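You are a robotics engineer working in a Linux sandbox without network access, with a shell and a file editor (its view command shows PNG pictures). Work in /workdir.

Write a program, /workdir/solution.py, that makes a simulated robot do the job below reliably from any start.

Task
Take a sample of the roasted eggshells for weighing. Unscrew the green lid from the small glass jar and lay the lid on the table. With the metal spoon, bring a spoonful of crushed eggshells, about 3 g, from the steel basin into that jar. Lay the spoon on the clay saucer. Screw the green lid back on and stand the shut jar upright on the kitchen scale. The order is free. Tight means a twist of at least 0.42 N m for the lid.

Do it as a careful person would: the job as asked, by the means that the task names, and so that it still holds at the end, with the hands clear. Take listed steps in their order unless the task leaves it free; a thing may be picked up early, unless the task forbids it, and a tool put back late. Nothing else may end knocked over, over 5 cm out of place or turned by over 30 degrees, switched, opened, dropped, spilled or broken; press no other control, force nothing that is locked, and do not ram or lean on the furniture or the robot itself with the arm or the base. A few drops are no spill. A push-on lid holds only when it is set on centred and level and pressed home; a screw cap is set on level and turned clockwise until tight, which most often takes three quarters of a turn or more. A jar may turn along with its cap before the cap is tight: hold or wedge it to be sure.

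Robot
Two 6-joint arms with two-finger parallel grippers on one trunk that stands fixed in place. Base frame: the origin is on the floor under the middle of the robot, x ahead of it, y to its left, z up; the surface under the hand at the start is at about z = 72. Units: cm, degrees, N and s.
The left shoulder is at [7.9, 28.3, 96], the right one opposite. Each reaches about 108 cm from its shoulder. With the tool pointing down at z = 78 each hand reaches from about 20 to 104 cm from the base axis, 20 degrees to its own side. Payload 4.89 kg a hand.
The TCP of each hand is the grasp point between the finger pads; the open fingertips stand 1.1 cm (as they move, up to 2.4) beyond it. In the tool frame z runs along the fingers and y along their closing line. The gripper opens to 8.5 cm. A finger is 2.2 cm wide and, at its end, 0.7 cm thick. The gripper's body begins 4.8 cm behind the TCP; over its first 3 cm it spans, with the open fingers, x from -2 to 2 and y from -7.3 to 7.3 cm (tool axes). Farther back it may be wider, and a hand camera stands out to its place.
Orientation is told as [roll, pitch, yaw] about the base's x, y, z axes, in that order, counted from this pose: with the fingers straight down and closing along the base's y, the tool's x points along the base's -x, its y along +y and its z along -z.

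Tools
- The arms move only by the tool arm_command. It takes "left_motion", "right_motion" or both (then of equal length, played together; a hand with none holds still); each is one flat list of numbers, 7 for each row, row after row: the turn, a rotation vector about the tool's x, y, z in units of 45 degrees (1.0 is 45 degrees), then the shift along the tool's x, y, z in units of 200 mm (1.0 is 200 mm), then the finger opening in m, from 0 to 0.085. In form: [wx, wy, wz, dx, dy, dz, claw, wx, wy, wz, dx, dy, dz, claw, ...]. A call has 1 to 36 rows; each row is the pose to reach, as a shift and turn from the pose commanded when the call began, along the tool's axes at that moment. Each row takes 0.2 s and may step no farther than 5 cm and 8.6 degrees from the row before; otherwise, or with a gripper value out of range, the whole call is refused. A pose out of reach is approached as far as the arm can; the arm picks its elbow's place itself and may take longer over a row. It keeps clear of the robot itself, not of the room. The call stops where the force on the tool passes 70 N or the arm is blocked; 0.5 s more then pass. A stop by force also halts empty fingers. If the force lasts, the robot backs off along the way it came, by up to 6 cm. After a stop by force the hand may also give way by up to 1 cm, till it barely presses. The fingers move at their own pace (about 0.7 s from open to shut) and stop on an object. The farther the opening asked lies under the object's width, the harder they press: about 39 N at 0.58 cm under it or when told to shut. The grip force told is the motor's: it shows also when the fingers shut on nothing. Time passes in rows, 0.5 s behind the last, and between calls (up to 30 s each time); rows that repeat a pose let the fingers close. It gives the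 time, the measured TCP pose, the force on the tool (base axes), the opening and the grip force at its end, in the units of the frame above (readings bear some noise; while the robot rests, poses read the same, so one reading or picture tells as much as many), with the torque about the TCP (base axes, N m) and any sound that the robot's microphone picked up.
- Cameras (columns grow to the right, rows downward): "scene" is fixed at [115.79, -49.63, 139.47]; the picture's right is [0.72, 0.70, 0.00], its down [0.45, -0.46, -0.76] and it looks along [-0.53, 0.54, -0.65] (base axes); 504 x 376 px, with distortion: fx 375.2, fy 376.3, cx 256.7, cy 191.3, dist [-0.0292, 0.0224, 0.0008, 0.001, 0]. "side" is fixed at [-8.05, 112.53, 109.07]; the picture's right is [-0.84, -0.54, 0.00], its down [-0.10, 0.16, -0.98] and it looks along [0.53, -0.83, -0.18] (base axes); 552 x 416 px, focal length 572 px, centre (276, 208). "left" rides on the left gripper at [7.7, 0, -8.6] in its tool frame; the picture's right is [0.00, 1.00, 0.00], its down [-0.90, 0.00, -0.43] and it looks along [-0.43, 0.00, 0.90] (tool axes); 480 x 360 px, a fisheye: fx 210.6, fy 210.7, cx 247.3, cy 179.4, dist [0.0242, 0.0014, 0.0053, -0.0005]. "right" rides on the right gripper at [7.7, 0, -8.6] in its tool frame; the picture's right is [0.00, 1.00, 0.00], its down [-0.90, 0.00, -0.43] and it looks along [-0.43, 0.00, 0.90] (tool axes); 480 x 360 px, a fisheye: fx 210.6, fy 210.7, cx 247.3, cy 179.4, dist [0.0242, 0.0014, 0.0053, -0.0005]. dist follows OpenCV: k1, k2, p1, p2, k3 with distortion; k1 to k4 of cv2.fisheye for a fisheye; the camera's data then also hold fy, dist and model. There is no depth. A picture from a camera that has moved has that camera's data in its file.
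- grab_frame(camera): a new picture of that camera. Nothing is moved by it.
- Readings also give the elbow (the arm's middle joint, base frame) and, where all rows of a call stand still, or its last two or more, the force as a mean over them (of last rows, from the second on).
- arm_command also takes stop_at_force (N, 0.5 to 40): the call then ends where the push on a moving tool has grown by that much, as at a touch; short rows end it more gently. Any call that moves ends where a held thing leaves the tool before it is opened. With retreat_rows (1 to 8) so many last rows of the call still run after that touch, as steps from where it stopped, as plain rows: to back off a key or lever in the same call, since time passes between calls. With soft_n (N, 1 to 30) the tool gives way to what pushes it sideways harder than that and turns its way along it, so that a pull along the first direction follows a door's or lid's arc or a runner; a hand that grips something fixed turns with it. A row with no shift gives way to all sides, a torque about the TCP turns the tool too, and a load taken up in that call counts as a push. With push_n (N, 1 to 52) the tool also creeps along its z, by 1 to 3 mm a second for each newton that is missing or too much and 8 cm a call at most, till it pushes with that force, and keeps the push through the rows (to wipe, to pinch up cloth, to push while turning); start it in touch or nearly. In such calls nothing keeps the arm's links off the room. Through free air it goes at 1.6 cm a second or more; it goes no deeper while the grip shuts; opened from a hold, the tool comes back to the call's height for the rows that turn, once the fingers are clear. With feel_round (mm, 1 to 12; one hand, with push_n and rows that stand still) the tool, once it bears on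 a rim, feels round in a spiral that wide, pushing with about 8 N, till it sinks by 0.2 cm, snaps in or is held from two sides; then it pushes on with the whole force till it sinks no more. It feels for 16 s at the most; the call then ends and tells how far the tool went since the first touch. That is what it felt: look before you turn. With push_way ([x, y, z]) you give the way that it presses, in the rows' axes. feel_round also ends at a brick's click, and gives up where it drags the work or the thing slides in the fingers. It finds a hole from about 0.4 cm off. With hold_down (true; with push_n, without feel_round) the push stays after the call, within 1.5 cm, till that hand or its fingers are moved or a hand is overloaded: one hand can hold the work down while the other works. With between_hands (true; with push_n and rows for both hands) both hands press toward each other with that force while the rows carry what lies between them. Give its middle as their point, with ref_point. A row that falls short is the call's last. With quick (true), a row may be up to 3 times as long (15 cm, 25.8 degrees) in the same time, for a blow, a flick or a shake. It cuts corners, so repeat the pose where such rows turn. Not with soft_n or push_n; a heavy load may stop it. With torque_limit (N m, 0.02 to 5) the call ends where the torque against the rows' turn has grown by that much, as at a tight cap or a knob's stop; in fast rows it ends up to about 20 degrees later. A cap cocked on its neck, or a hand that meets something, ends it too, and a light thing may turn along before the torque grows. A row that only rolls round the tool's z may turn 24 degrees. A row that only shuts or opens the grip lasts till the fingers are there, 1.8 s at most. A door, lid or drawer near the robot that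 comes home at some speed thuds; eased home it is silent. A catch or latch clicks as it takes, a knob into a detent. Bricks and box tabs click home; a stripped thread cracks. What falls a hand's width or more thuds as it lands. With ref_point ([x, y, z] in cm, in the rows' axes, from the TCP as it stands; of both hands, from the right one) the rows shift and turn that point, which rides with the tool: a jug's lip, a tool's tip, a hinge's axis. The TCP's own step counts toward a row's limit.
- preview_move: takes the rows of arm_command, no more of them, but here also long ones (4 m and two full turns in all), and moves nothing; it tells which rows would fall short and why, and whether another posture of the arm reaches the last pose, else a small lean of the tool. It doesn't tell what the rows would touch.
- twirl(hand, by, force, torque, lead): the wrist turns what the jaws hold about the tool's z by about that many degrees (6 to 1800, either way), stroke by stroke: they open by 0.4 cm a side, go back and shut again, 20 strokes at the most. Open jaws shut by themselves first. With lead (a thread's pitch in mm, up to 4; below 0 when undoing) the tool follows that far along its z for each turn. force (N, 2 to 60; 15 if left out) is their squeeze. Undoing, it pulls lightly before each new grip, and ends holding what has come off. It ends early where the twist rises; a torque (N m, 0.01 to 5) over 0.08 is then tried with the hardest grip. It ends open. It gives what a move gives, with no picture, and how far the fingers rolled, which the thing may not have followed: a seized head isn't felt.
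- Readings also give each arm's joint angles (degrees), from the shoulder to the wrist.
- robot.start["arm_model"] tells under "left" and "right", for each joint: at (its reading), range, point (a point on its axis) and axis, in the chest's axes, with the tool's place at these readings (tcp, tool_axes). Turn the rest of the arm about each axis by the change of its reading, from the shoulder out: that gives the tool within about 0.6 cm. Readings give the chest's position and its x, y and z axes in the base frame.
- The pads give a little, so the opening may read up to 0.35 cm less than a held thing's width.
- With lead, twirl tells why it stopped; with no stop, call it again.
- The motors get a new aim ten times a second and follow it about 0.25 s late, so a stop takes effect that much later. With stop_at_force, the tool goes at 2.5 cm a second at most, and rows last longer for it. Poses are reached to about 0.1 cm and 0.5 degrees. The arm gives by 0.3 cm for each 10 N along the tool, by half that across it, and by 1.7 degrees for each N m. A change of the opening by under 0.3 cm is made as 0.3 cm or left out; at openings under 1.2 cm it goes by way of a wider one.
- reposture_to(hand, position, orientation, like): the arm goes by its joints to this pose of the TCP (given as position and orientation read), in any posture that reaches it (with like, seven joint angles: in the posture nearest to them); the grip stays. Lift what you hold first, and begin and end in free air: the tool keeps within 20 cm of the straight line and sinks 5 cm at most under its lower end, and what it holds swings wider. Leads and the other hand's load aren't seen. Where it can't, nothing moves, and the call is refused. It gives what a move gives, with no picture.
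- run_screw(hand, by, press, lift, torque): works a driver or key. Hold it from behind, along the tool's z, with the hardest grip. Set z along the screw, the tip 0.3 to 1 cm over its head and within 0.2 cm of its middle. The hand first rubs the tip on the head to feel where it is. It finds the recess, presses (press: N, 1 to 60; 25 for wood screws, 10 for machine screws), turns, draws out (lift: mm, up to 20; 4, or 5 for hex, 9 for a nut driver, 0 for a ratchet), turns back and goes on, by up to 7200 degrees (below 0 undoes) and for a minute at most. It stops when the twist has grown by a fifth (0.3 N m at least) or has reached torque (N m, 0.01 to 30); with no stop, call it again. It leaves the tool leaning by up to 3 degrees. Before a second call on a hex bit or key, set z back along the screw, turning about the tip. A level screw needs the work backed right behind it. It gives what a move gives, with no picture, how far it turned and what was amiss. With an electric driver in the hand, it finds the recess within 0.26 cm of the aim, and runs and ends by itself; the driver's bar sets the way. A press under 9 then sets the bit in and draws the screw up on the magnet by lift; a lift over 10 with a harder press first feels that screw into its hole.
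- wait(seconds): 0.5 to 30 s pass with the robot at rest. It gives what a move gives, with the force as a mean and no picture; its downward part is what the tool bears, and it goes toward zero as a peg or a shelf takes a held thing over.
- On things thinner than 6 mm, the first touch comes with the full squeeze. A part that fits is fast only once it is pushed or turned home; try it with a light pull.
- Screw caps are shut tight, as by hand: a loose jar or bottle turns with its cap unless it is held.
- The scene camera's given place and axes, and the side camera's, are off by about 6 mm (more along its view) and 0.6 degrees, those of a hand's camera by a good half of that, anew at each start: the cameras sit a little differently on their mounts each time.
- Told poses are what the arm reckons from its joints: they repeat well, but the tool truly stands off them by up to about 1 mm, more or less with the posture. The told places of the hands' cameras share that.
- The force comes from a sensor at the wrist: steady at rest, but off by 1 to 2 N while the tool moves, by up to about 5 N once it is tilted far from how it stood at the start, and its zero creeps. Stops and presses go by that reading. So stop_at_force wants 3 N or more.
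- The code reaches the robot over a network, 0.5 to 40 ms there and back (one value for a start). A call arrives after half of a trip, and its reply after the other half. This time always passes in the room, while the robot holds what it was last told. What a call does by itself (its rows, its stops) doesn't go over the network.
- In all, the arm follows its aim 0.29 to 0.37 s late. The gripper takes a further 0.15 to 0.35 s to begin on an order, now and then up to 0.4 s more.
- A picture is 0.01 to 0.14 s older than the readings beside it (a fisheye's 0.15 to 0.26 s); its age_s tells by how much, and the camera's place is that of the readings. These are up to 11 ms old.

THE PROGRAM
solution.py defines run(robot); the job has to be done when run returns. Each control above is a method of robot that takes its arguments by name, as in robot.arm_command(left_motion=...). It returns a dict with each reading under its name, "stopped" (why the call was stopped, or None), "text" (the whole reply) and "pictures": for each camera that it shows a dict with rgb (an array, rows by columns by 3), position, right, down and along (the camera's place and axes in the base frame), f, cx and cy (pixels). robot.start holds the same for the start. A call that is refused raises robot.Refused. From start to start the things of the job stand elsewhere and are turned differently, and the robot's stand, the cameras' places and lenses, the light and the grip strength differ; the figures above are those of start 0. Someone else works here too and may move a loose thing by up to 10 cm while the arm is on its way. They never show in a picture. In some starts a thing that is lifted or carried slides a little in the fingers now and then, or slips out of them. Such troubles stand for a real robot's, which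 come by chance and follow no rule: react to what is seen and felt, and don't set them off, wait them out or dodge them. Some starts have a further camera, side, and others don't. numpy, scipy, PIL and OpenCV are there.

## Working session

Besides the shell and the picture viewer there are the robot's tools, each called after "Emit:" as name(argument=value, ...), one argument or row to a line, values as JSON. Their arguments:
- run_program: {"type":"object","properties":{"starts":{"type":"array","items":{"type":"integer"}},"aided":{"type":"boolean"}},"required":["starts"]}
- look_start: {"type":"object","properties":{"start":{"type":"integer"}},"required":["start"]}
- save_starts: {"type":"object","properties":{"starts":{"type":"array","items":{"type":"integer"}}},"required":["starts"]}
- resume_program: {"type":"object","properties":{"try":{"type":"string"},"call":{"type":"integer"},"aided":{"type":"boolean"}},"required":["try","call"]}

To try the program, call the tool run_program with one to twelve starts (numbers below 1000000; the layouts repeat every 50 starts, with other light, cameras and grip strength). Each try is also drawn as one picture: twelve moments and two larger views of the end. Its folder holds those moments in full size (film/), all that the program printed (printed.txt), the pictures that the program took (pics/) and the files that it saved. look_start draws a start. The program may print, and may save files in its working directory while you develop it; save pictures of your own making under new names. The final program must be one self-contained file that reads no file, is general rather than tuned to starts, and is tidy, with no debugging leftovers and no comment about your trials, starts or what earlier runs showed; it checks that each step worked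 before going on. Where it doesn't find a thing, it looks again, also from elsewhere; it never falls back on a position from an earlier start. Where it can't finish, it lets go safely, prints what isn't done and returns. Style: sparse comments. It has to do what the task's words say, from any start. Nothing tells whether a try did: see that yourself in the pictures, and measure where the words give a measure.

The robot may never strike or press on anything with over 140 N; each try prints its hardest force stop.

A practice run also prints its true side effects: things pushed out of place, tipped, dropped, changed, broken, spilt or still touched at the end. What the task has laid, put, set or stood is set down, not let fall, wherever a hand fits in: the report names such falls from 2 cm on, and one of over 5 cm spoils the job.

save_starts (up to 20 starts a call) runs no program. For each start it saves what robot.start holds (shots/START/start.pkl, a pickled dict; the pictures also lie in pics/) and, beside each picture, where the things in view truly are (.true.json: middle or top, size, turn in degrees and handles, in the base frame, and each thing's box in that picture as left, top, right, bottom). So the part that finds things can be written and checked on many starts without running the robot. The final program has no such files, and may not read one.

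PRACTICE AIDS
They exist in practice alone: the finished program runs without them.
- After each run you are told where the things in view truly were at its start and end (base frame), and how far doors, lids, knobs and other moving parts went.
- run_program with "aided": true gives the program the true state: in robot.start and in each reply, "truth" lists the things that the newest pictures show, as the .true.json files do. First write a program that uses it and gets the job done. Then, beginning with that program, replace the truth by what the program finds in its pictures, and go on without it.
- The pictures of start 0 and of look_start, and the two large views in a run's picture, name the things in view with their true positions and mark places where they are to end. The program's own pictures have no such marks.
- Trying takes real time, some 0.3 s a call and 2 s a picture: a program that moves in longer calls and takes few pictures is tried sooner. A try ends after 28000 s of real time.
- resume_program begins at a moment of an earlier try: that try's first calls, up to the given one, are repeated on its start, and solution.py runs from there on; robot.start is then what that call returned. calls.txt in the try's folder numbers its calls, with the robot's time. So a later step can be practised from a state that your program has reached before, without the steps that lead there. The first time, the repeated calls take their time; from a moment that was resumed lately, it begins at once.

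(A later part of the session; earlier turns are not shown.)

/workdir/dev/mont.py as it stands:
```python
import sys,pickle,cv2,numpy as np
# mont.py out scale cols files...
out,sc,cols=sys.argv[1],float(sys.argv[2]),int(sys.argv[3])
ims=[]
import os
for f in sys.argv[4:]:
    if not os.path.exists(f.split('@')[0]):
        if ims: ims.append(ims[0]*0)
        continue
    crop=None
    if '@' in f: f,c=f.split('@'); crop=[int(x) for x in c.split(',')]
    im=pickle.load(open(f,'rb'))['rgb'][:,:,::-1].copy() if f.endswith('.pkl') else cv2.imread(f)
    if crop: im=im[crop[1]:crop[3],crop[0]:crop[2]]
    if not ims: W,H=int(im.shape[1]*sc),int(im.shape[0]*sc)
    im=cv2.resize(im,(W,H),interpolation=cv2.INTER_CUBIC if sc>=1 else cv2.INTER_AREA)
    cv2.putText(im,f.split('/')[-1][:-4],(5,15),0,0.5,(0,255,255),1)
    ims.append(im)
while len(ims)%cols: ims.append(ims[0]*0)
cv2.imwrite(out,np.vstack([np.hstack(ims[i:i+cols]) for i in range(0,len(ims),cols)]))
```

View /workdir/dev/m.png

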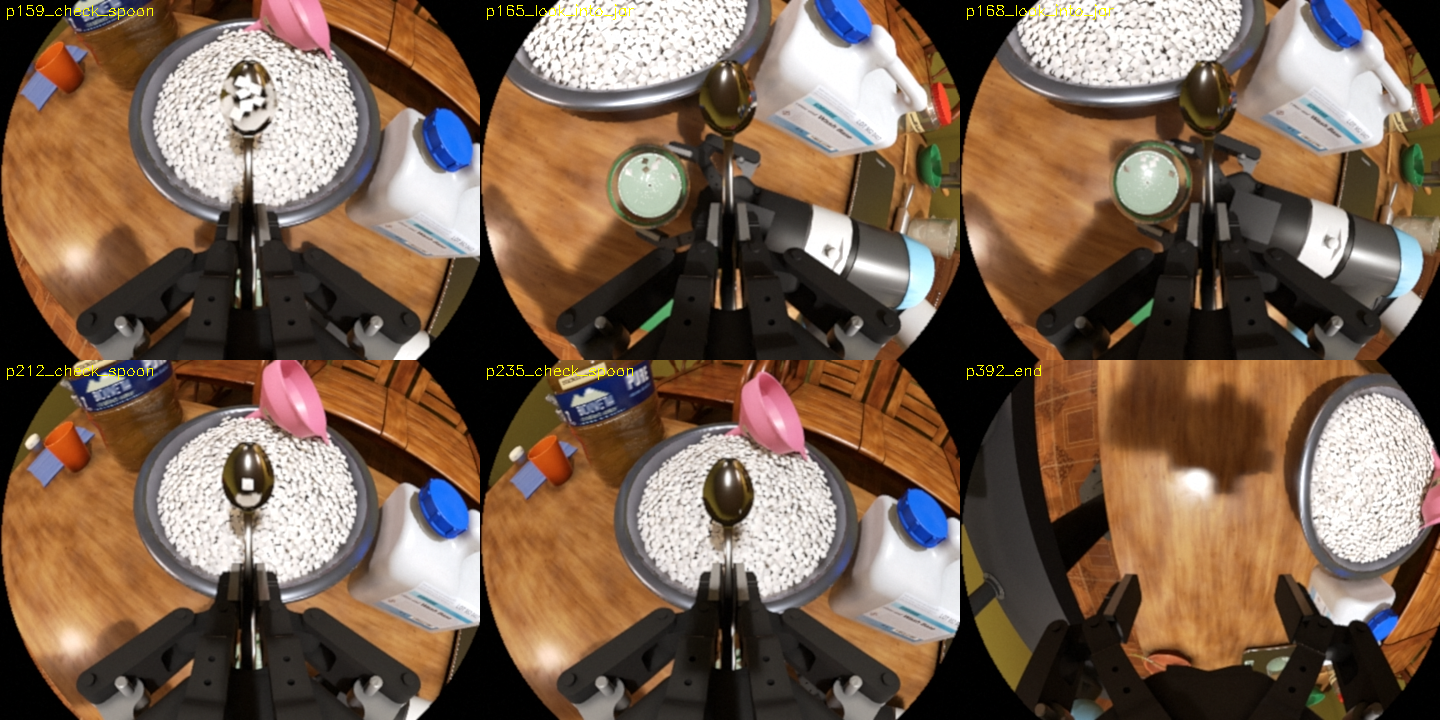

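```bash
cd /workdir/dev; grep -E "HELD|FLAKES" ../runs/018_start35/log.txt | sed -E 's/ +/ /g; s/mid.*//' | cut -c1-150 | paste - - | cut -c1-220 | head -30; d=../runs/018_start35; ls $d/*check_spoon.pkl | sed 's/$/@130,0,400,260/' > f.txt; python mont.py m.png 0.9 6 $(sed -n '1p;2p;4p;6p;8p;9p;11p;12p;13p;14p;15p;21p' f.txt)
```

```text
 HELD [ 67.15 22.17 89.58 28.32 -12.21 0. ] change [-0.2 0.31 -0. -1.28 -0.41 0. ] score 0.44 	 FLAKES spoon 0.00 skim 1.10 scoop 0
 HELD [ 67.17 21.76 89.52 28.64 -13.49 0. ] change [-0.27 -0.1 0.01 -1.46 -1.58 0. ] score 0.38 	 FLAKES spoon 4.97 skim 1.10 scoop 1
 FLAKES jar 4.0	 HELD [ 67.48 21.87 89.51 28.62 -11.5 0. ] change [ 0.06 0.01 0.01 -1.38 0.49 0. ] score 0.44 
 FLAKES spoon 0.00 skim 1.23 scoop 1	 HELD [ 67.38 21.95 89.51 28.32 -11.73 0. ] change [-0.04 0.04 0.02 -1.38 0.27 0. ] score 0.35 
 FLAKES spoon 7.25 skim 1.23 scoop 2	 HELD [ 67.38 21.84 89.56 28.72 -12.7 0. ] change [ 0.01 -0.02 0.01 -1.28 -0.77 0. ] score 0.36 
 FLAKES spoon 3.19 skim 1.15 scoop 2	 HELD [ 67.45 21.79 89.51 28.72 -11.4 0. ] change [ 0.08 -0.04 0.01 -1.18 0.7 0. ] score 0.32 
 FLAKES spoon 8.03 skim 1.15 scoop 3	 HELD [ 67.19 21.81 89.53 28.75 -12.3 0. ] change [-0.19 -0.03 0.04 -1.25 -0.6 0. ] score 0.39 
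 FLAKES spoon 0.00 skim 1.04 scoop 3	 HELD [ 67.37 21.87 89.55 28.65 -11.95 0. ] change [-0.02 -0.03 0.03 -1.05 0.15 0. ] score 0.40 
 FLAKES spoon 0.00 skim 1.04 scoop 4	 HELD [67.7 22.07 89.52 29.16 -9.87 0. ] change [ 0.33 0.19 0.02 -0.94 2.18 0. ] score 0.32 
 FLAKES spoon 5.96 skim 1.21 scoop 5	 HELD [ 67.41 21.85 89.51 29.02 -12.07 0. ] change [ 0. -0.01 0.01 -1.18 -0.01 0. ] score 0.42 
 FLAKES spoon 0.00 skim 1.17 scoop 5	 HELD [ 67.4 21.83 89.5 29.1 -12.1 0. ] change [ 0.01 -0.02 -0.01 -1.1 -0.03 0. ] score 0.43 
 FLAKES spoon 0.00 skim 1.17 scoop 6	 HELD [ 67.33 21.81 89.59 28.78 -11.81 0. ] change [-0.07 -0.02 0.01 -1.12 -0.11 0. ] score 0.40 
 FLAKES spoon 0.00 skim 1.34 scoop 7	 HELD [ 67.51 21.93 89.55 28.86 -11.42 0. ] change [ 0.12 0.05 0.01 -1.14 0.78 0. ] score 0.41 
 FLAKES spoon 0.00 skim 1.51 scoop 8	 HELD [ 67.47 21.87 89.54 28.87 -11.47 0. ] change [ 0.07 0.05 0.01 -1.23 0.55 0. ] score 0.42 
 FLAKES spoon 0.00 skim 1.67 scoop 9	 HELD [ 67.41 21.82 89.56 28.79 -11.91 0. ] change [ 0.02 -0.01 0.01 -1.21 -0.04 0. ] score 0.41 
 FLAKES spoon 1.00 skim 1.84 scoop 10	 FLAKES jar 5.0
 HELD [ 67.43 21.85 89.51 29.02 -11.45 0. ] change [-0. 0.03 0.01 -1.28 0.36 0. ] score 0.43 	 FLAKES spoon 0.00 skim 1.97 scoop 10
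 HELD [ 67.37 21.74 89.54 28.84 -11.97 0. ] change [ 0.02 -0.07 0.01 -1.06 -0.11 0. ] score 0.41 	 FLAKES spoon 0.98 skim 1.97 scoop 11
 HELD [ 67.5 21.62 89.53 30.42 -11.3 0. ] change [ 0.06 -0.19 0.02 0.52 0.37 0. ] score 0.46 	 FLAKES spoon 0.00 skim 2.07 scoop 11
 HELD [ 67.45 21.91 89.48 30.32 -12.14 0. ] change [ 0.05 0.02 -0. 0.62 -0.25 0. ] score 0.45 	 FLAKES spoon 1.27 skim 2.07 scoop 12
 FLAKES jar 6.0	 HELD [ 67.4 21.87 89.47 30.31 -11.38 0. ] change [-0.04 0.01 -0.01 0.51 0.36 0. ] score 0.45 
 FLAKES spoon 0.00 skim 2.16 scoop 12	 HELD [ 67.4 21.91 89.5 30.51 -12.52 0. ] change [ 0.01 0.02 0.01 0.51 -0.54 0. ] score 0.46 
 FLAKES spoon 1.03 skim 2.16 scoop 13	 FLAKES jar 7.0
```

View /workdir/dev/m.png

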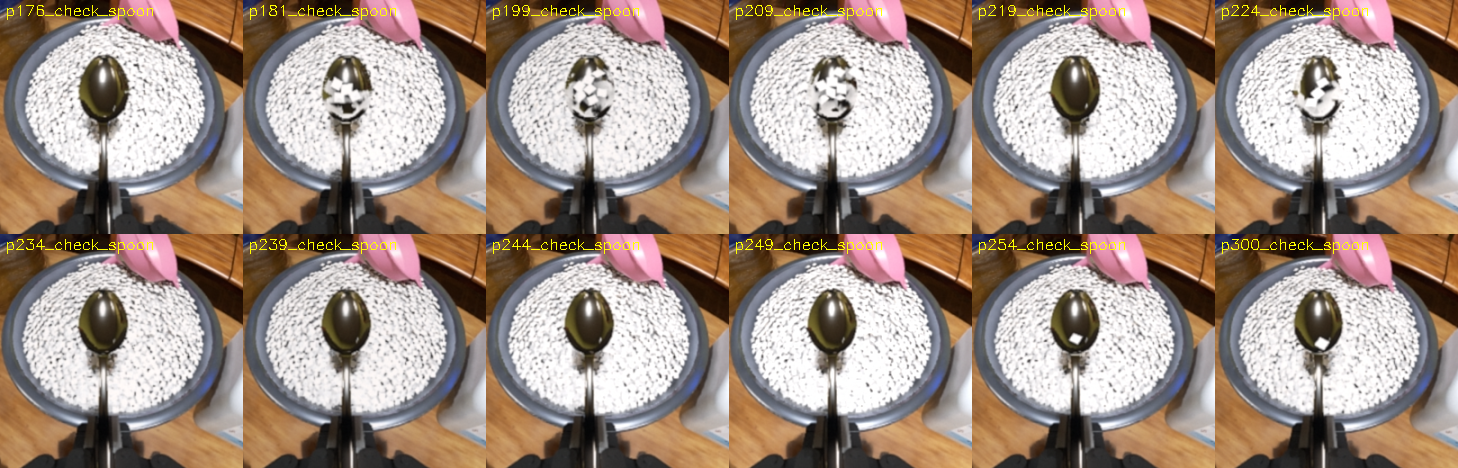

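Emit:
run_program(
  starts=[101,52,53,54,55,108,59,63,114,65,67,118],
)

```text
start 101: the program ran to its end; ended at 481 s after 344 calls; force stops 0; side effects: none; picture: runs/019_start101/film.png
truly, at the start (base frame, cm): sample jar middle [53.8, -6.6, 77.4], turned -48.0 degrees; spoon middle [33.3, 8.2, 72.9], turned -3.0 degrees; steel basin middle [75.0, 25.0, 77.3], turned -90.0 degrees; plant saucer middle [34.1, -15.8, 73.4], turned 95.0 degrees; kitchen scale pan top [68.3, -31.5, 73.8], turned -88.0 degrees; funnel middle [87.1, 28.6, 84.3], turned -115.0 degrees; blue canister cap middle [75.8, 2.6, 90.7], turned -87.0 degrees; lid middle [91.5, -35.0, 88.4], turned -105.0 degrees; big vinegar bottle middle [78.1, 54.3, 91.3], turned -46.0 degrees; kitchen scale middle [66.5, -31.5, 72.9], turned -88.0 degrees; white bottle cap middle [78.1, 54.3, 109.9], turned -46.0 degrees; kitchen scale tare button middle [58.1, -37.3, 73.9], slid to -0.0 (shut 0.0, open 0.2); lid middle [53.8, -6.6, 82.4], turned -48.0 degrees; plastic canister middle [76.2, -5.0, 81.9], turned -87.0 degrees; small batch jar middle [91.5, -35.0, 80.4], turned -105.0 degrees; hand scoop middle [66.5, -48.5, 74.1], turned -4.0 degrees
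truly, at the end (base frame, cm): sample jar middle [68.0, -31.6, 79.2], turned -45.0 degrees; spoon middle [30.9, -15.0, 74.6], turned -19.0 degrees; steel basin middle [75.0, 25.0, 77.3], turned -90.0 degrees; plant saucer middle [34.1, -15.8, 73.4], turned 95.0 degrees; kitchen scale pan top [68.3, -31.5, 73.8], turned -88.0 degrees; lid middle [68.0, -31.6, 84.2], turned 96.0 degrees; kitchen scale tare button middle [58.1, -37.3, 73.9], slid to -0.0 (shut 0.0, open 0.2); kitchen scale middle [66.5, -31.5, 72.9], turned -88.0 degrees; hand scoop middle [66.5, -48.5, 74.1], turned -4.0 degrees; plastic canister middle [76.2, -5.0, 81.9], turned -87.0 degrees; blue canister cap middle [75.8, 2.6, 90.7], turned -87.0 degrees; lid middle [91.5, -35.0, 88.4], turned -105.0 degrees; small batch jar middle [91.5, -35.0, 80.4], turned -105.0 degrees; measuring jug middle [65.0, -65.0, 79.2], turned -110.0 degrees; funnel middle [86.7, 28.5, 83.8], turned -106.0 degrees; wooden spoon middle [90.0, -47.0, 72.8], turned 0.0 degrees
truly, parts that move: kitchen scale tare button slides from 0 (shut) to 2 (open) mm: -0 at the start, -0 to -0 on the way, -0 at the end
Done.

start 52: the program ran to its end; ended at 491 s after 343 calls; force stops 0; side effects: none; picture: runs/019_start52/film.png
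truly, at the start (base frame, cm): sample jar middle [58.0, 5.0, 77.4], turned -90.0 degrees; spoon middle [52.2, 21.3, 72.9], turned -58.0 degrees; steel basin middle [80.0, 30.0, 77.3], turned -90.0 degrees; plant saucer middle [48.2, -11.6, 73.4], turned 135.0 degrees; kitchen scale pan top [73.3, -26.5, 73.8], turned -88.0 degrees; lid middle [58.0, 5.0, 82.4], turned -90.0 degrees; kitchen scale tare button middle [63.1, -32.3, 73.9], slid to -0.0 (shut 0.0, open 0.2); blue canister cap middle [80.8, 7.6, 90.7], turned -87.0 degrees; funnel middle [92.1, 33.6, 84.3], turned -115.0 degrees; kitchen scale middle [71.5, -26.5, 72.9], turned -88.0 degrees; white bottle cap middle [83.1, 59.3, 109.9], turned -46.0 degrees; big vinegar bottle middle [83.1, 59.3, 91.3], turned -46.0 degrees; plastic canister middle [81.2, 0.0, 81.9], turned -87.0 degrees; hand scoop middle [71.5, -43.5, 74.1], turned -4.0 degrees
truly, at the end (base frame, cm): sample jar middle [73.4, -26.7, 79.2], turned -90.0 degrees; spoon middle [45.1, -11.4, 74.6], turned -8.0 degrees; steel basin middle [80.0, 30.0, 77.3], turned -90.0 degrees; plant saucer middle [48.2, -11.6, 73.4], turned 135.0 degrees; kitchen scale pan top [73.3, -26.5, 73.8], turned -88.0 degrees; lid middle [73.4, -26.7, 84.2], turned 52.0 degrees; kitchen scale tare button middle [63.1, -32.3, 73.9], slid to -0.0 (shut 0.0, open 0.2); kitchen scale middle [71.5, -26.5, 72.9], turned -88.0 degrees; hand scoop middle [71.5, -43.5, 74.1], turned -4.0 degrees; plastic canister middle [81.2, 0.0, 81.9], turned -87.0 degrees; lid middle [96.5, -30.0, 88.4], turned -105.0 degrees; blue canister cap middle [80.8, 7.6, 90.7], turned -87.0 degrees; small batch jar middle [96.5, -30.0, 80.4], turned -105.0 degrees; measuring jug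 middle [70.0, -60.0, 79.2], turned -110.0 degrees; wooden spoon middle [95.0, -42.0, 72.8], turned 0.0 degrees
truly, parts that move: kitchen scale tare button slides from 0 (shut) to 2 (open) mm: -0 at the start, -0 to -0 on the way, -0 at the end
Done.

start 53: the program ran to its end; ended at 506 s after 359 calls; force stops 0; side effects: none; picture: runs/019_start53/film.png
truly, at the start (base frame, cm): sample jar middle [45.2, -4.1, 77.4], turned -110.0 degrees; spoon middle [46.8, 43.8, 72.9], turned 45.0 degrees; steel basin middle [80.0, 30.0, 77.3], turned -90.0 degrees; plant saucer middle [38.5, -22.4, 73.4], turned -107.0 degrees; kitchen scale pan top [73.3, -26.5, 73.8], turned -88.0 degrees; blue canister cap middle [80.8, 7.6, 90.7], turned -87.0 degrees; funnel middle [92.1, 33.6, 84.3], turned -115.0 degrees; lid middle [45.2, -4.1, 82.4], turned -110.0 degrees; kitchen scale tare button middle [63.1, -32.3, 73.9], slid to -0.0 (shut 0.0, open 0.2); kitchen scale middle [71.5, -26.5, 72.9], turned -88.0 degrees; plastic canister middle [81.2, 0.0, 81.9], turned -87.0 degrees; big vinegar bottle middle [83.1, 59.3, 91.3], turned -46.0 degrees; lid middle [96.5, -30.0, 88.4], turned -105.0 degrees; hand scoop middle [71.5, -43.5, 74.1], turned -4.0 degrees; small batch jar middle [96.5, -30.0, 80.4], turned -105.0 degrees
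truly, at the end (base frame, cm): sample jar middle [72.9, -26.5, 79.2], turned -104.0 degrees; spoon middle [35.5, -21.3, 74.6], turned -18.0 degrees; steel basin middle [80.0, 30.0, 77.3], turned -90.0 degrees; plant saucer middle [38.5, -22.4, 73.4], turned -107.0 degrees; kitchen scale pan top [73.3, -26.5, 73.8], turned -88.0 degrees; lid middle [72.9, -26.5, 84.2], turned 38.0 degrees; kitchen scale tare button middle [63.1, -32.3, 73.9], slid to -0.0 (shut 0.0, open 0.2); kitchen scale middle [71.5, -26.5, 72.9], turned -88.0 degrees; hand scoop middle [71.5, -43.5, 74.1], turned -4.0 degrees; plastic canister middle [81.2, 0.0, 81.9], turned -87.0 degrees; lid middle [96.5, -30.0, 88.4], turned -105.0 degrees; blue canister cap middle [80.8, 7.6, 90.7], turned -87.0 degrees; small batch jar middle [96.5, -30.0, 80.4], turned -105.0 degrees; measuring jug middle [70.0, -60.0, 79.2], turned -110.0 degrees; wooden spoon middle [95.0, -42.0, 72.8], turned 0.0 degrees
truly, parts that move: kitchen scale tare button slides from 0 (shut) to 2 (open) mm: -0 at the start, -0 to -0 on the way, -0 at the end
Trying to steady the jar: the left arm stopped: stopped in row 5 (left hand): the held thing left the tool; the commanded pose is now the measured one.
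Trying to spoon the sample into the jar: the left arm stopped: stopped in row 6 (left hand): the held thing left the tool; the commanded pose is now the measured one.
Trying to spoon the sample into the jar: the left arm stopped: stopped in row 6 (left hand): the held thing left the tool; the commanded pose is now the measured one.
Done.

start 54: the program ran to its end; ended at 413 s after 299 calls; force stops 0; side effects: none; picture: runs/019_start54/film.png
truly, at the start (base frame, cm): sample jar middle [48.3, 8.2, 77.4], turned 107.0 degrees; spoon middle [38.3, 30.5, 72.9], turned 67.0 degrees; steel basin middle [80.0, 30.0, 77.3], turned -90.0 degrees; plant saucer middle [46.1, -29.8, 73.4], turned 28.0 degrees; kitchen scale pan top [73.3, -26.5, 73.8], turned -88.0 degrees; lid middle [48.3, 8.2, 82.4], turned 107.0 degrees; blue canister cap middle [80.8, 7.6, 90.7], turned -87.0 degrees; kitchen scale tare button middle [63.1, -32.3, 73.9], slid to -0.0 (shut 0.0, open 0.2); kitchen scale middle [71.5, -26.5, 72.9], turned -88.0 degrees; funnel middle [92.1, 33.6, 84.3], turned -115.0 degrees; plastic canister middle [81.2, 0.0, 81.9], turned -87.0 degrees; big vinegar bottle middle [83.1, 59.3, 91.3], turned -46.0 degrees; white bottle cap middle [83.1, 59.3, 109.9], turned -46.0 degrees; hand scoop middle [71.5, -43.5, 74.1], turned -4.0 degrees
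truly, at the end (base frame, cm): sample jar middle [73.4, -26.6, 79.2], turned 109.0 degrees; spoon middle [42.9, -28.9, 74.6], turned -18.0 degrees; steel basin middle [80.0, 30.0, 77.3], turned -90.0 degrees; plant saucer middle [46.1, -29.8, 73.4], turned 28.0 degrees; kitchen scale pan top [73.3, -26.5, 73.8], turned -88.0 degrees; lid middle [73.4, -26.6, 84.2], turned -108.0 degrees; kitchen scale tare button middle [63.1, -32.3, 73.9], slid to -0.0 (shut 0.0, open 0.2); kitchen scale middle [71.5, -26.5, 72.9], turned -88.0 degrees; hand scoop middle [71.5, -43.5, 74.1], turned -4.0 degrees; plastic canister middle [81.2, 0.0, 81.9], turned -87.0 degrees; lid middle [96.5, -30.0, 88.4], turned -105.0 degrees; blue canister cap middle [80.8, 7.6, 90.7], turned -87.0 degrees; small batch jar middle [96.5, -30.0, 80.4], turned -105.0 degrees; measuring jug middle [70.0, -60.0, 79.2], turned -110.0 degrees; wooden spoon middle [95.0, -42.0, 72.8], turned 0.0 degrees
truly, parts that move: kitchen scale tare button slides from 0 (shut) to 2 (open) mm: -0 at the start, -0 to -0 on the way, -0 at the end
Done.

start 55: the program ran to its end; ended at 439 s after 310 calls; force stops 0; side effects: none; picture: runs/019_start55/film.png
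truly, at the start (base frame, cm): sample jar middle [59.4, 13.4, 77.4], turned 149.0 degrees; spoon middle [53.6, 50.5, 72.9], turned -75.0 degrees; steel basin middle [85.0, 30.0, 77.3], turned -90.0 degrees; plant saucer middle [51.4, -37.6, 73.4], turned 18.0 degrees; kitchen scale pan top [78.3, -26.5, 73.8], turned -88.0 degrees; lid middle [59.4, 13.4, 82.4], turned 149.0 degrees; blue canister cap middle [85.8, 7.6, 90.7], turned -87.0 degrees; kitchen scale tare button middle [68.1, -32.3, 73.9], slid to -0.0 (shut 0.0, open 0.2); kitchen scale middle [76.5, -26.5, 72.9], turned -88.0 degrees; plastic canister middle [86.2, 0.0, 81.9], turned -87.0 degrees; white bottle cap middle [88.1, 59.3, 109.9], turned -46.0 degrees; funnel middle [97.1, 33.6, 84.3], turned -115.0 degrees
truly, at the end (base frame, cm): sample jar middle [78.1, -26.2, 79.2], turned 149.0 degrees; spoon middle [48.4, -36.5, 74.6], turned -15.0 degrees; steel basin middle [85.0, 30.0, 77.3], turned -90.0 degrees; plant saucer middle [51.4, -37.6, 73.4], turned 18.0 degrees; kitchen scale pan top [78.3, -26.5, 73.8], turned -88.0 degrees; lid middle [78.1, -26.2, 84.2], turned -70.0 degrees; kitchen scale tare button middle [68.1, -32.3, 73.9], slid to -0.0 (shut 0.0, open 0.2); kitchen scale middle [76.5, -26.5, 72.9], turned -88.0 degrees; hand scoop middle [76.5, -43.5, 74.1], turned -4.0 degrees; plastic canister middle [86.2, 0.0, 81.9], turned -87.0 degrees; lid middle [101.5, -30.0, 88.4], turned -105.0 degrees; small batch jar middle [101.5, -30.0, 80.4], turned -105.0 degrees; measuring jug middle [75.0, -60.0, 79.2], turned -110.0 degrees; blue canister cap middle [85.8, 7.6, 90.7], turned -87.0 degrees; wooden spoon middle [100.0, -42.0, 72.8], turned 0.0 degrees
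truly, parts that move: kitchen scale tare button slides from 0 (shut) to 2 (open) mm: -0 at the start, -0 to -0 on the way, -0 at the end
Done.

start 108: the program ran to its end; ended at 1006 s after 703 calls; force stops 0; side effects: none; picture: runs/019_start108/film.png
truly, at the start (base frame, cm): sample jar middle [31.1, 6.3, 77.4], turned -130.0 degrees; spoon middle [41.3, 23.5, 72.9], turned 83.0 degrees; steel basin middle [75.0, 35.0, 77.3], turned -90.0 degrees; plant saucer middle [36.1, -33.1, 73.4], turned -133.0 degrees; kitchen scale pan top [68.3, -21.5, 73.8], turned -88.0 degrees; kitchen scale tare button middle [58.1, -27.3, 73.9], slid to -0.0 (shut 0.0, open 0.2); blue canister cap middle [75.8, 12.6, 90.7], turned -87.0 degrees; kitchen scale middle [66.5, -21.5, 72.9], turned -88.0 degrees; hand scoop middle [66.5, -38.5, 74.1], turned -4.0 degrees; lid middle [91.5, -25.0, 88.4], turned -105.0 degrees; plastic canister middle [76.2, 5.0, 81.9], turned -87.0 degrees; measuring jug middle [65.0, -55.0, 79.2], turned -110.0 degrees; lid middle [31.1, 6.3, 82.4], turned -130.0 degrees; funnel middle [87.1, 38.6, 84.3], turned -115.0 degrees; small batch jar middle [91.5, -25.0, 80.4], turned -105.0 degrees; wooden spoon middle [90.0, -37.0, 72.8], turned 0.0 degrees
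truly, at the end (base frame, cm): sample jar middle [68.6, -21.4, 79.2], turned -133.0 degrees; spoon middle [36.7, -29.2, 74.6], turned -98.0 degrees; steel basin middle [75.0, 35.0, 77.3], turned -90.0 degrees; plant saucer middle [36.1, -33.1, 73.4], turned -133.0 degrees; kitchen scale pan top [68.3, -21.5, 73.8], turned -88.0 degrees; lid middle [68.6, -21.4, 84.2], turned 1.0 degrees; kitchen scale tare button middle [58.1, -27.3, 73.9], slid to -0.0 (shut 0.0, open 0.2); kitchen scale middle [66.5, -21.5, 72.9], turned -88.0 degrees; hand scoop middle [66.5, -38.5, 74.1], turned -4.0 degrees; blue canister cap middle [75.8, 12.6, 90.7], turned -87.0 degrees; plastic canister middle [76.2, 5.0, 81.9], turned -87.0 degrees; lid middle [91.5, -25.0, 88.4], turned -105.0 degrees; small batch jar middle [91.5, -25.0, 80.4], turned -105.0 degrees; measuring jug middle [65.0, -55.0, 79.2], turned -110.0 degrees; wooden spoon middle [90.0, -37.0, 72.8], turned 0.0 degrees; funnel middle [86.5, 38.4, 83.6], turned -100.0 degrees
truly, parts that move: kitchen scale tare button slides from 0 (shut) to 2 (open) mm: -0 at the start, -0 to -0 on the way, -0 at the end
Trying to steady the jar: the left arm stopped: stopped in row 5 (left hand): the held thing left the tool; the commanded pose is now the measured one.
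Trying to spoon the sample into the jar: the left arm stopped: stopped in row 4 (left hand): the held thing left the tool; the commanded pose is now the measured one.
Trying to spoon the sample into the jar: the spoon has slipped.
Trying to spoon the sample into the jar: the spoon has slipped.
Trying to spoon the sample into the jar: the spoon has turned in the fingers.
Trying to lay the spoon on the saucer: the saucer is out of reach.
Done.

start 59: the program ran to its end; ended at 451 s after 325 calls; force stops 0; side effects: none; picture: runs/019_start59/film.png
truly, at the start (base frame, cm): sample jar middle [58.9, 19.7, 77.4], turned 4.0 degrees; spoon middle [46.2, 28.3, 72.9], turned -78.0 degrees; steel basin middle [85.0, 25.0, 77.3], turned -90.0 degrees; plant saucer middle [51.2, -24.1, 73.4], turned 122.0 degrees; kitchen scale pan top [78.3, -31.5, 73.8], turned -88.0 degrees; lid middle [58.9, 19.7, 82.4], turned 4.0 degrees; kitchen scale tare button middle [68.1, -37.3, 73.9], slid to -0.0 (shut 0.0, open 0.2); blue canister cap middle [85.8, 2.6, 90.7], turned -87.0 degrees; kitchen scale middle [76.5, -31.5, 72.9], turned -88.0 degrees; plastic canister middle [86.2, -5.0, 81.9], turned -87.0 degrees
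truly, at the end (base frame, cm): sample jar middle [78.3, -31.8, 79.2], turned 4.0 degrees; spoon middle [47.8, -23.3, 74.6], turned -10.0 degrees; steel basin middle [85.0, 25.0, 77.3], turned -90.0 degrees; plant saucer middle [51.2, -24.1, 73.4], turned 122.0 degrees; kitchen scale pan top [78.3, -31.5, 73.8], turned -88.0 degrees; lid middle [78.3, -31.8, 84.2], turned 144.0 degrees; kitchen scale tare button middle [68.1, -37.3, 73.9], slid to -0.0 (shut 0.0, open 0.2); kitchen scale middle [76.5, -31.5, 72.9], turned -88.0 degrees; hand scoop middle [76.5, -48.5, 74.1], turned -4.0 degrees; plastic canister middle [86.2, -5.0, 81.9], turned -87.0 degrees; lid middle [101.5, -35.0, 88.4], turned -105.0 degrees; small batch jar middle [101.5, -35.0, 80.4], turned -105.0 degrees; measuring jug middle [75.0, -65.0, 79.2], turned -110.0 degrees; blue canister cap middle [85.8, 2.6, 90.7], turned -87.0 degrees; wooden spoon middle [100.0, -47.0, 72.8], turned 0.0 degrees
truly, parts that move: kitchen scale tare button slides from 0 (shut) to 2 (open) mm: -0 at the start, -0 to -0 on the way, -0 at the end
Done.

start 63: the program ran to its end; ended at 625 s after 446 calls; force stops 0; side effects: none; picture: runs/019_start63/film.png
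truly, at the start (base frame, cm): sample jar middle [43.2, 5.6, 77.4], turned 94.0 degrees; spoon middle [39.8, 19.6, 72.9], turned 177.0 degrees; steel basin middle [80.0, 30.0, 77.3], turned -90.0 degrees; plant saucer middle [44.6, -15.6, 73.4], turned 8.0 degrees; kitchen scale pan top [73.3, -26.5, 73.8], turned -88.0 degrees; blue canister cap middle [80.8, 7.6, 90.7], turned -87.0 degrees; funnel middle [92.1, 33.6, 84.3], turned -115.0 degrees; plastic canister middle [81.2, 0.0, 81.9], turned -87.0 degrees; kitchen scale middle [71.5, -26.5, 72.9], turned -88.0 degrees; kitchen scale tare button middle [63.1, -32.3, 73.9], slid to -0.0 (shut 0.0, open 0.2); lid middle [43.2, 5.6, 82.4], turned 94.0 degrees; big vinegar bottle middle [83.1, 59.3, 91.3], turned -46.0 degrees; white bottle cap middle [83.1, 59.3, 109.9], turned -46.0 degrees; lid middle [96.5, -30.0, 88.4], turned -105.0 degrees; hand scoop middle [71.5, -43.5, 74.1], turned -4.0 degrees; small batch jar middle [96.5, -30.0, 80.4], turned -105.0 degrees
truly, at the end (base frame, cm): sample jar middle [72.8, -26.4, 79.2], turned 96.0 degrees; spoon middle [40.9, -15.4, 74.6], turned -16.0 degrees; steel basin middle [80.0, 30.0, 77.3], turned -90.0 degrees; plant saucer middle [44.6, -15.6, 73.4], turned 8.0 degrees; kitchen scale pan top [73.3, -26.5, 73.8], turned -88.0 degrees; lid middle [72.8, -26.4, 84.2], turned -131.0 degrees; kitchen scale tare button middle [63.1, -32.3, 73.9], slid to -0.0 (shut 0.0, open 0.2); kitchen scale middle [71.5, -26.5, 72.9], turned -88.0 degrees; hand scoop middle [71.5, -43.5, 74.1], turned -4.0 degrees; plastic canister middle [81.2, 0.0, 81.9], turned -87.0 degrees; lid middle [96.5, -30.0, 88.4], turned -105.0 degrees; blue canister cap middle [80.8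, 7.6, 90.7], turned -87.0 degrees; small batch jar middle [96.5, -30.0, 80.4], turned -105.0 degrees; measuring jug middle [70.0, -60.0, 79.2], turned -110.0 degrees; wooden spoon middle [95.0, -42.0, 72.8], turned 0.0 degrees
truly, parts that move: kitchen scale tare button slides from 0 (shut) to 2 (open) mm: -0 at the start, -0 to -0 on the way, -0 at the end
Trying to make room beside the basin: the left arm stopped: stopped in row 15 (left hand): the held thing left the tool; the commanded pose is now the measured one.
Trying to lay the spoon on the saucer: the left arm stopped: stopped in row 17 (left hand): the held thing left the tool; the commanded pose is now the measured one.
Done.

start 114: the program ran to its end; ended at 579 s after 424 calls; force stops 0; side effects: none; picture: runs/019_start114/film.png
truly, at the start (base frame, cm): sample jar middle [55.3, -1.5, 77.4], turned 131.0 degrees; spoon middle [32.3, 3.9, 72.9], turned -88.0 degrees; steel basin middle [75.0, 25.0, 77.3], turned -90.0 degrees; plant saucer middle [33.4, -17.2, 73.4], turned 18.0 degrees; kitchen scale pan top [68.3, -31.5, 73.8], turned -88.0 degrees; kitchen scale tare button middle [58.1, -37.3, 73.9], slid to -0.0 (shut 0.0, open 0.2); kitchen scale middle [66.5, -31.5, 72.9], turned -88.0 degrees; lid middle [55.3, -1.5, 82.4], turned 131.0 degrees; blue canister cap middle [75.8, 2.6, 90.7], turned -87.0 degrees; hand scoop middle [66.5, -48.5, 74.1], turned -4.0 degrees; lid middle [91.5, -35.0, 88.4], turned -105.0 degrees; small batch jar middle [91.5, -35.0, 80.4], turned -105.0 degrees; plastic canister middle [76.2, -5.0, 81.9], turned -87.0 degrees; measuring jug middle [65.0, -65.0, 79.2], turned -110.0 degrees; wooden spoon middle [90.0, -47.0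, 72.8], turned 0.0 degrees; funnel middle [87.1, 28.6, 84.3], turned -115.0 degrees
truly, at the end (base frame, cm): sample jar middle [67.9, -31.5, 79.2], turned 133.0 degrees; spoon middle [30.3, -15.8, 74.6], turned -22.0 degrees; steel basin middle [75.0, 25.0, 77.3], turned -90.0 degrees; plant saucer middle [33.4, -17.2, 73.4], turned 18.0 degrees; kitchen scale pan top [68.3, -31.5, 73.8], turned -88.0 degrees; lid middle [67.9, -31.5, 84.2], turned -86.0 degrees; kitchen scale tare button middle [58.1, -37.3, 73.9], slid to -0.0 (shut 0.0, open 0.2); kitchen scale middle [66.5, -31.5, 72.9], turned -88.0 degrees; hand scoop middle [66.5, -48.5, 74.1], turned -4.0 degrees; plastic canister middle [76.2, -5.0, 81.9], turned -87.0 degrees; blue canister cap middle [75.8, 2.6, 90.7], turned -87.0 degrees; lid middle [91.5, -35.0, 88.4], turned -105.0 degrees; small batch jar middle [91.5, -35.0, 80.4], turned -105.0 degrees; measuring jug middle [65.0, -65.0, 79.2], turned -110.0 degrees; funnel middle [86.6, 28.5, 83.7], turned -103.0 degrees; wooden spoon middle [90.0, -47.0, 72.8], turned 0.0 degrees
truly, parts that move: kitchen scale tare button slides from 0 (shut) to 2 (open) mm: -0 at the start, -0 to -0 on the way, -0 at the end
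Trying to spoon the sample into the jar: the left arm stopped: stopped in row 3 (left hand): the held thing left the tool; the commanded pose is now the measured one.
Trying to spoon the sample into the jar: the spoon has turned in the fingers.
Done.

start 65: the program ran to its end; ended at 574 s after 410 calls; force stops 0; side effects: none; picture: runs/019_start65/film.png
truly, at the start (base frame, cm): sample jar middle [51.6, 21.5, 77.4], turned -82.0 degrees; spoon middle [44.8, 1.3, 72.9], turned -131.0 degrees; steel basin middle [80.0, 25.0, 77.3], turned -90.0 degrees; plant saucer middle [38.3, -21.6, 73.4], turned 44.0 degrees; kitchen scale pan top [73.3, -31.5, 73.8], turned -88.0 degrees; lid middle [51.6, 21.5, 82.4], turned -82.0 degrees; kitchen scale tare button middle [63.1, -37.3, 73.9], slid to -0.0 (shut 0.0, open 0.2); kitchen scale middle [71.5, -31.5, 72.9], turned -88.0 degrees; big vinegar bottle middle [83.1, 54.3, 91.3], turned -46.0 degrees; plastic canister middle [81.2, -5.0, 81.9], turned -87.0 degrees; blue canister cap middle [80.8, 2.6, 90.7], turned -87.0 degrees; funnel middle [92.1, 28.6, 84.3], turned -115.0 degrees; lid middle [96.5, -35.0, 88.4], turned -105.0 degrees; hand scoop middle [71.5, -48.5, 74.1], turned -4.0 degrees; small batch jar middle [96.5, -35.0, 80.4], turned -105.0 degrees
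truly, at the end (base frame, cm): sample jar middle [73.4, -31.6, 79.2], turned -77.0 degrees; spoon middle [35.4, -20.7, 74.6], turned -18.0 degrees; steel basin middle [80.0, 25.0, 77.3], turned -90.0 degrees; plant saucer middle [38.3, -21.6, 73.4], turned 44.0 degrees; kitchen scale pan top [73.3, -31.5, 73.8], turned -88.0 degrees; lid middle [73.4, -31.6, 84.2], turned 62.0 degrees; kitchen scale tare button middle [63.1, -37.3, 73.9], slid to -0.0 (shut 0.0, open 0.2); kitchen scale middle [71.5, -31.5, 72.9], turned -88.0 degrees; hand scoop middle [71.5, -48.5, 74.1], turned -4.0 degrees; plastic canister middle [81.2, -5.0, 81.9], turned -87.0 degrees; lid middle [96.5, -35.0, 88.4], turned -105.0 degrees; small batch jar middle [96.5, -35.0, 80.4], turned -105.0 degrees; measuring jug middle [70.0, -65.0, 79.2], turned -110.0 degrees; blue canister cap middle [80.8, 2.6, 90.7], turned -87.0 degrees; wooden spoon middle [95.0, -47.0, 72.8], turned 0.0 degrees; funnel middle [91.6, 28.5, 83.7], turned -104.0 degrees
truly, parts that move: kitchen scale tare button slides from 0 (shut) to 2 (open) mm: -0 at the start, -0 to -0 on the way, -0 at the end
Trying to spoon the sample into the jar: the left arm stopped: stopped in row 6 (left hand): the held thing left the tool; the commanded pose is now the measured one.
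Done.

start 67: the program ran to its end; ended at 550 s after 395 calls; force stops 0; side effects: none; picture: runs/019_start67/film.png
truly, at the start (base frame, cm): sample jar middle [59.6, -2.5, 77.4], turned 97.0 degrees; spoon middle [43.1, 38.1, 72.9], turned 149.0 degrees; steel basin middle [80.0, 35.0, 77.3], turned -90.0 degrees; plant saucer middle [43.3, -41.0, 73.4], turned 41.0 degrees; kitchen scale pan top [73.3, -21.5, 73.8], turned -88.0 degrees; blue canister cap middle [80.8, 12.6, 90.7], turned -87.0 degrees; kitchen scale tare button middle [63.1, -27.3, 73.9], slid to -0.0 (shut 0.0, open 0.2); lid middle [59.6, -2.5, 82.4], turned 97.0 degrees; kitchen scale middle [71.5, -21.5, 72.9], turned -88.0 degrees; hand scoop middle [71.5, -38.5, 74.1], turned -4.0 degrees; plastic canister middle [81.2, 5.0, 81.9], turned -87.0 degrees; funnel middle [92.1, 38.6, 84.3], turned -115.0 degrees; measuring jug middle [70.0, -55.0, 79.2], turned -110.0 degrees; lid middle [96.5, -25.0, 88.4], turned -105.0 degrees; big vinegar bottle middle [83.1, 64.3, 91.3], turned -46.0 degrees; white bottle cap middle [83.1, 64.3, 109.9], turned -46.0 degrees
truly, at the end (base frame, cm): sample jar middle [72.8, -21.3, 79.2], turned 102.0 degrees; spoon middle [40.9, -39.0, 74.6], turned -36.0 degrees; steel basin middle [80.0, 35.0, 77.3], turned -90.0 degrees; plant saucer middle [43.3, -41.0, 73.4], turned 41.0 degrees; kitchen scale pan top [73.3, -21.5, 73.8], turned -88.0 degrees; lid middle [72.8, -21.3, 84.2], turned -122.0 degrees; kitchen scale tare button middle [63.1, -27.3, 73.9], slid to -0.0 (shut 0.0, open 0.2); kitchen scale middle [71.5, -21.5, 72.9], turned -88.0 degrees; hand scoop middle [71.5, -38.5, 74.1], turned -4.0 degrees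; plastic canister middle [81.2, 5.0, 81.9], turned -87.0 degrees; lid middle [96.5, -25.0, 88.4], turned -105.0 degrees; blue canister cap middle [80.8, 12.6, 90.7], turned -87.0 degrees; small batch jar middle [96.5, -25.0, 80.4], turned -105.0 degrees; measuring jug middle [70.0, -55.0, 79.2], turned -110.0 degrees; wooden spoon middle [95.0, -37.0, 72.8], turned 0.0 degrees
truly, parts that move: kitchen scale tare button slides from 0 (shut) to 2 (open) mm: -0 at the start, -0 to -0 on the way, -0 at the end
Trying to make room beside the basin: the left arm stopped: stopped in row 8 (left hand): the held thing left the tool; the commanded pose is now the measured one.
Done.

start 118: the program ran to its end; ended at 204 s after 195 calls; force stops 0; side effects: none; picture: runs/019_start118/film.png
truly, at the start (base frame, cm): sample jar middle [55.3, 19.7, 77.4], turned 87.0 degrees; spoon middle [35.1, 6.8, 72.9], turned 55.0 degrees; steel basin middle [80.0, 25.0, 77.3], turned -90.0 degrees; plant saucer middle [40.8, -41.2, 73.4], turned 62.0 degrees; kitchen scale pan top [73.3, -31.5, 73.8], turned -88.0 degrees; lid middle [55.3, 19.7, 82.4], turned 87.0 degrees; blue canister cap middle [80.8, 2.6, 90.7], turned -87.0 degrees; funnel middle [92.1, 28.6, 84.3], turned -115.0 degrees; kitchen scale tare button middle [63.1, -37.3, 73.9], slid to -0.0 (shut 0.0, open 0.2); big vinegar bottle middle [83.1, 54.3, 91.3], turned -46.0 degrees; kitchen scale middle [71.5, -31.5, 72.9], turned -88.0 degrees; plastic canister middle [81.2, -5.0, 81.9], turned -87.0 degrees; hand scoop middle [71.5, -48.5, 74.1], turned -4.0 degrees; lid middle [96.5, -35.0, 88.4], turned -105.0 degrees
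truly, at the end (base frame, cm): sample jar middle [58.4, 11.9, 77.4], turned 88.0 degrees; spoon middle [40.8, -0.3, 72.9], turned 53.0 degrees; steel basin middle [80.0, 25.0, 77.3], turned -90.0 degrees; plant saucer middle [40.8, -41.2, 73.4], turned 62.0 degrees; kitchen scale pan top [73.3, -31.5, 73.8], turned -88.0 degrees; kitchen scale tare button middle [63.1, -37.3, 73.9], slid to -0.0 (shut 0.0, open 0.2); kitchen scale middle [71.5, -31.5, 72.9], turned -88.0 degrees; hand scoop middle [71.5, -48.5, 74.1], turned -4.0 degrees; lid middle [41.3, 29.8, 72.7], turned 85.0 degrees; plastic canister middle [81.2, -5.0, 81.9], turned -87.0 degrees; lid middle [96.5, -35.0, 88.4], turned -105.0 degrees; small batch jar middle [96.5, -35.0, 80.4], turned -105.0 degrees; measuring jug middle [70.0, -65.0, 79.2], turned -110.0 degrees; blue canister cap middle [80.8, 2.6, 90.7], turned -87.0 degrees; wooden spoon middle [95.0, -47.0, 72.8], turned 0.0 degrees
truly, parts that move: kitchen scale tare button slides from 0 (shut) to 2 (open) mm: -0 at the start, -0 to -0 on the way, -0 at the end
Trying to spoon the sample into the jar: the left arm stopped: it fell short.
Trying to spoon the sample into the jar: the left arm stopped: it fell short.
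Trying to spoon the sample into the jar: the left arm stopped: it fell short.
Trying to spoon the sample into the jar: the left arm stopped: it fell short.
Trying to spoon the sample into the jar: the left arm stopped: it fell short.
Trying to spoon the sample into the jar: the left arm stopped: it fell short.
Trying to spoon the sample into the jar: the left arm stopped: it fell short.
Not done: spoon the sample into the jar; screw the lid on; stand the jar on the scale; lay the spoon on the saucer.
```

```bash
cd /workdir/dev; ./sm 019 40; ./lg 019_start118 28 40 | cut -c1-200;  ./lg 019_start118 112 150 | cut -c1-330
```

```text
== 019_start101: s0.0(1.10) s9.2(1.10) s0.0(1.09) s8.3(1.09) JAR=7.0@202 [338 Done.] 
== 019_start108: [74 steady the jar: the left arm stopped: st] [181 spoon the sample into the jar: the left ] s0.0(1.10) s2.4(1.10) s0.0(1.32) s1.7(1.32) s0.0(1.57) s2.6(1.57) [238 spoon the sample into the jar: the spoon] JAR=1.0@252 s0.3(1.78) s0.0(1.78) s1.9(2.05) s0.0(2.26) [298 spoon the sample into the jar: the spoon] JAR=0.0@316 s0.0(2.26) s10.9(2.26) s0.0(2.19) s3.9(2.19) JAR=4.0@366 s0.0(2.36) s1.1(2.36) s0.0(2.48) s5.8(2.48) s0.0(2.45) s5.3(2.45) [400 spoon the sample into the jar: the spoon] JAR=5.0@414 s3.9(2.44) s9.2(2.44) s0.0(2.26) s1.7(2.26) JAR=5.0@460 s0.0(2.33) s6.6(2.33) s1.4(2.24) s1.8(2.24) JAR=8.0@488 [626 lay the spoon on the saucer: the saucer ] [697 Done.] 
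== 019_start114: [166 spoon the sample into the jar: the left ] s0.0(1.10) s9.9(1.10) s0.0(1.07) s3.8(1.07) JAR=5.0@215 s0.0(1.24) s1.4(1.24) [229 spoon the sample into the jar: the spoon] JAR=5.0@243 s3.1(1.33) s1.7(1.33) JAR=7.0@279 [418 Done.] 
== 019_start118: [146 spoon the sample into the jar: the left ] [152 spoon the sample into the jar: the left ] [158 spoon the sample into the jar: the left ] [164 spoon the sample into the jar: the left ] [170 spoon the sample into the jar: the left ] [176 spoon the sample into the jar: the left ] [182 spoon the sample into the jar: the left ] [189 Not done: spoon the sample into the jar;] 
== 019_start52: s0.0(1.10) s9.3(1.10) s0.0(1.09) s5.1(1.09) JAR=4.0@185 s0.0(1.21) s2.4(1.21) JAR=8.0@203 [337 Done.] 
== 019_start53: [44 steady the jar: the left arm stopped: st] [150 spoon the sample into the jar: the left ] [177 spoon the sample into the jar: the left ] s0.0(1.10) s7.9(1.10) JAR=8.0@218 [353 Done.] 
== 019_start54: s0.0(1.10) s8.3(1.10) JAR=8.0@159 [293 Done.] 
== 019_start55: s0.0(1.10) s8.9(1.10) JAR=11.0@169 [304 Done.] 
== 019_start59: s0.0(1.10) s9.0(1.10) JAR=8.0@184 [319 Done.] 
== 019_start63: [58 make room beside the basin: the left arm] s0.0(1.10) s6.2(1.10) JAR=4.0@207 s0.0(1.19) s7.1(1.19) s0.0(1.12) s2.1(1.12) JAR=6.0@235 s0.0(1.21) s2.4(1.21) JAR=9.0@253 [374 lay the spoon on the saucer: the left ar] [440 Done.] 
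== 019_start65: [176 spoon the sample into the jar: the left ] s0.0(1.10) s2.9(1.10) s0.0(1.30) s6.6(1.30) JAR=5.0@228 s0.0(1.38) s0.9(1.38) s0.0(1.48) s0.0(1.48) s0.0(1.61) s3.2(1.75) JAR=9.0@266 [404 Done.] 
== 019_start67: [58 make room beside the basin: the left arm] s0.0(1.10) s3.5(1.10) s0.0(1.28) s4.6(1.28) JAR=4.0@221 s0.0(1.43) s3.7(1.43) JAR=9.0@239 [389 Done.] 
 FIND lid [54.98 19.76 83.1 ] yaw 0.0 score 0.52 z 83.52 
30 hover_over_lid t 25.4 l [54.95 19.76 87.6] [-0.1 0.0 0.0] F [-0.3 -0.1 0.1] Tz 0.01 w 8.5 0.0
 FIND lid [55.1 19.62 83.1 ] yaw 0.0 score 0.52 z 83.19 
34 search t 28.7 l [51.99 32.05 98.02] [-0.2 20.0 -0.1] F [-0.9 0.8 -0.9] Tz 0.05 w 8.5 0.1
 FIND spoon None 
38 search t 32.4 l [66.06 27.98 101.98] [0.0 5.1 -0.1] F [-1.1 0.7 -0.8] Tz 0.02 w 8.5 0.0
 FIND spoon None 
112 open_jar t 129.4 l [58.45 11.78 83.55] [-0.3 0.1 -45.0] F [-0.1 1.3 2.3] Tz -0.07 w 7.18 38.5
113 lift_lid t 130.6 l [58.42 11.82 83.67] [-0.2 0.1 -45.0] F [0.4 0.9 -6.0] Tz -0.01 w 7.18 38.5
115 lift_lid t 132.4 l [58.44 11.8 83.55] [-0.3 0.1 -45.1] F [-0.7 0.9 1.0] Tz -0.02 w 7.18 38.9
116 open_jar t 133.5 l [58.39 11.77 83.44] [0.1 -0.3 -45.1] F [-0.2 -0.3 -0.6] Tz -0.01 w 8.5 0.0
117 grip_top t 135.3 l [58.38 11.76 83.44] [0.0 0.1 -135.1] F [-0.3 -0.5 0.1] Tz 0.0 w 8.5 0.0
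118 grip_top t 136.1 l [58.38 11.76 83.45] [0.0 0.1 -134.8] F [-0.5 -0.6 0.0] Tz -0.01 w 8.5 0.0
120 grip_top t 139.1 l [58.39 11.76 83.47] [0.1 0.1 -134.8] F [-0.3 -0.4 0.2] Tz 0.0 w 7.06 38.3
122 open_jar t 143.1 l [58.42 11.77 83.55] [0.2 0.0 -44.8] F [0.4 0.2 0.0] Tz 0.0 w 7.06 38.4
123 lift_lid t 144.3 l [58.42 11.77 83.98] [0.2 0.0 -44.9] F [0.0 0.0 0.1] Tz -0.03 w 7.06 38.7
125 lift_lid t 146.2 l [58.33 11.77 84.4] [0.2 0.0 -44.9] F [-0.2 0.5 -1.2] Tz -0.01 w 7.06 38.5
127 lift_lid t 148.4 l [58.39 11.75 85.63] [0.2 0.0 -44.9] F [-0.7 0.7 -1.1] Tz -0.01 w 7.06 37.9
128 lay_lid t 151.8 l [41.39 29.81 75.34] [0.2 0.1 -46.4] F [-0.3 0.2 -0.7] Tz -0.01 w 7.06 38.7
129 lay_lid t 154.0 l [41.36 29.78 73.64] [0.1 0.1 -46.4] F [0.1 0.6 0.8] Tz 0.01 w 7.06 38.2 !! [TOUCH]
130 lay_lid t 155.2 l [41.36 29.78 73.64] [0.1 0.1 -46.4] F [0.0 0.3 -0.1] Tz 0.01 w 8.5 0.0
131 hover_over_lid t 156.3 l [41.36 29.77 77.99] [0.1 0.1 -46.4] F [-0.3 0.2 0.0] Tz -0.01 w 8.5 0.1
 FIND lid [41.06 29.84 73.5 ] yaw 0.0 score 0.59 z 73.51 
135 take_spoon t 161.2 l [33.22 4.05 88.1] [-0.1 30.2 -124.7] F [-1.0 -0.3 -0.3] Tz -0.08 w 8.5 0.0
 FIND spoon [33.23 4.5 72. ] yaw 56.0 score 0.37 z 72.00 
139 take_spoon t 163.5 l [33.24 4.5 88.08] [-0.1 30.2 -124.1] F [-1.0 -0.2 0.3] Tz -0.1 w 8.5 0.0
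140 take_spoon t 167.9 l [33.24 4.52 78.48] [-0.1 30.2 -124.2] F [-0.7 -0.1 0.3] Tz -0.07 w 8.5 0.1
 FIND spoon [38.85 -2.36 72. ] yaw 53.5 score 0.21 z 72.00 
143 spoon_stance PREVIEW left hand would fall short: row 2 3 (row 2: the arm would meet the other arm; short by 7.8 cm and 2.0 degrees; another posture of the arm r
144 spoon_stance PREVIEW left hand would fall short: row 2 (row 2: the arm would meet the other arm; short by 7.2 cm and 25.0 degrees; another posture of the arm rea
145 spoon_stance PREVIEW left hand would fall short: row 2 3 4 5 6 7 (row 2: the arm would meet the other arm; short by 1.6 cm and 32.0 degrees; another posture
146 slide_spoon t 170.8 l [33.34 4.36 88.14] [-0.2 30.0 -120.4] F [-1.0 -0.3 0.0] Tz -0.1 w 8.5 0.1 !! ['left hand out of reach approached as far as the arm can: row 4 (row 4: the arm would meet the other arm; short by 0.2 cm and 4.0 degrees)']
Trying to spoon the sample into the jar: the left arm stopped: it fell short.
148 free_hands t 172.6 l [33.34 4.35 88.13] [-0.2 30.0 -120.4] F [-1.1 -0.3 0.0] Tz -0.11 w 8.5 0.1
149 spoon_stance PREVIEW left hand would fall short: row 2 3 (row 2: the arm would meet the other arm; short by 8.7 cm and 6.0 degrees; another posture of the arm r
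150 spoon_stance PREVIEW left hand would fall short: row 2 3 (row 2: the arm would meet the other arm; short by 8.5 cm and 30.0 degrees; another posture of the arm 
```

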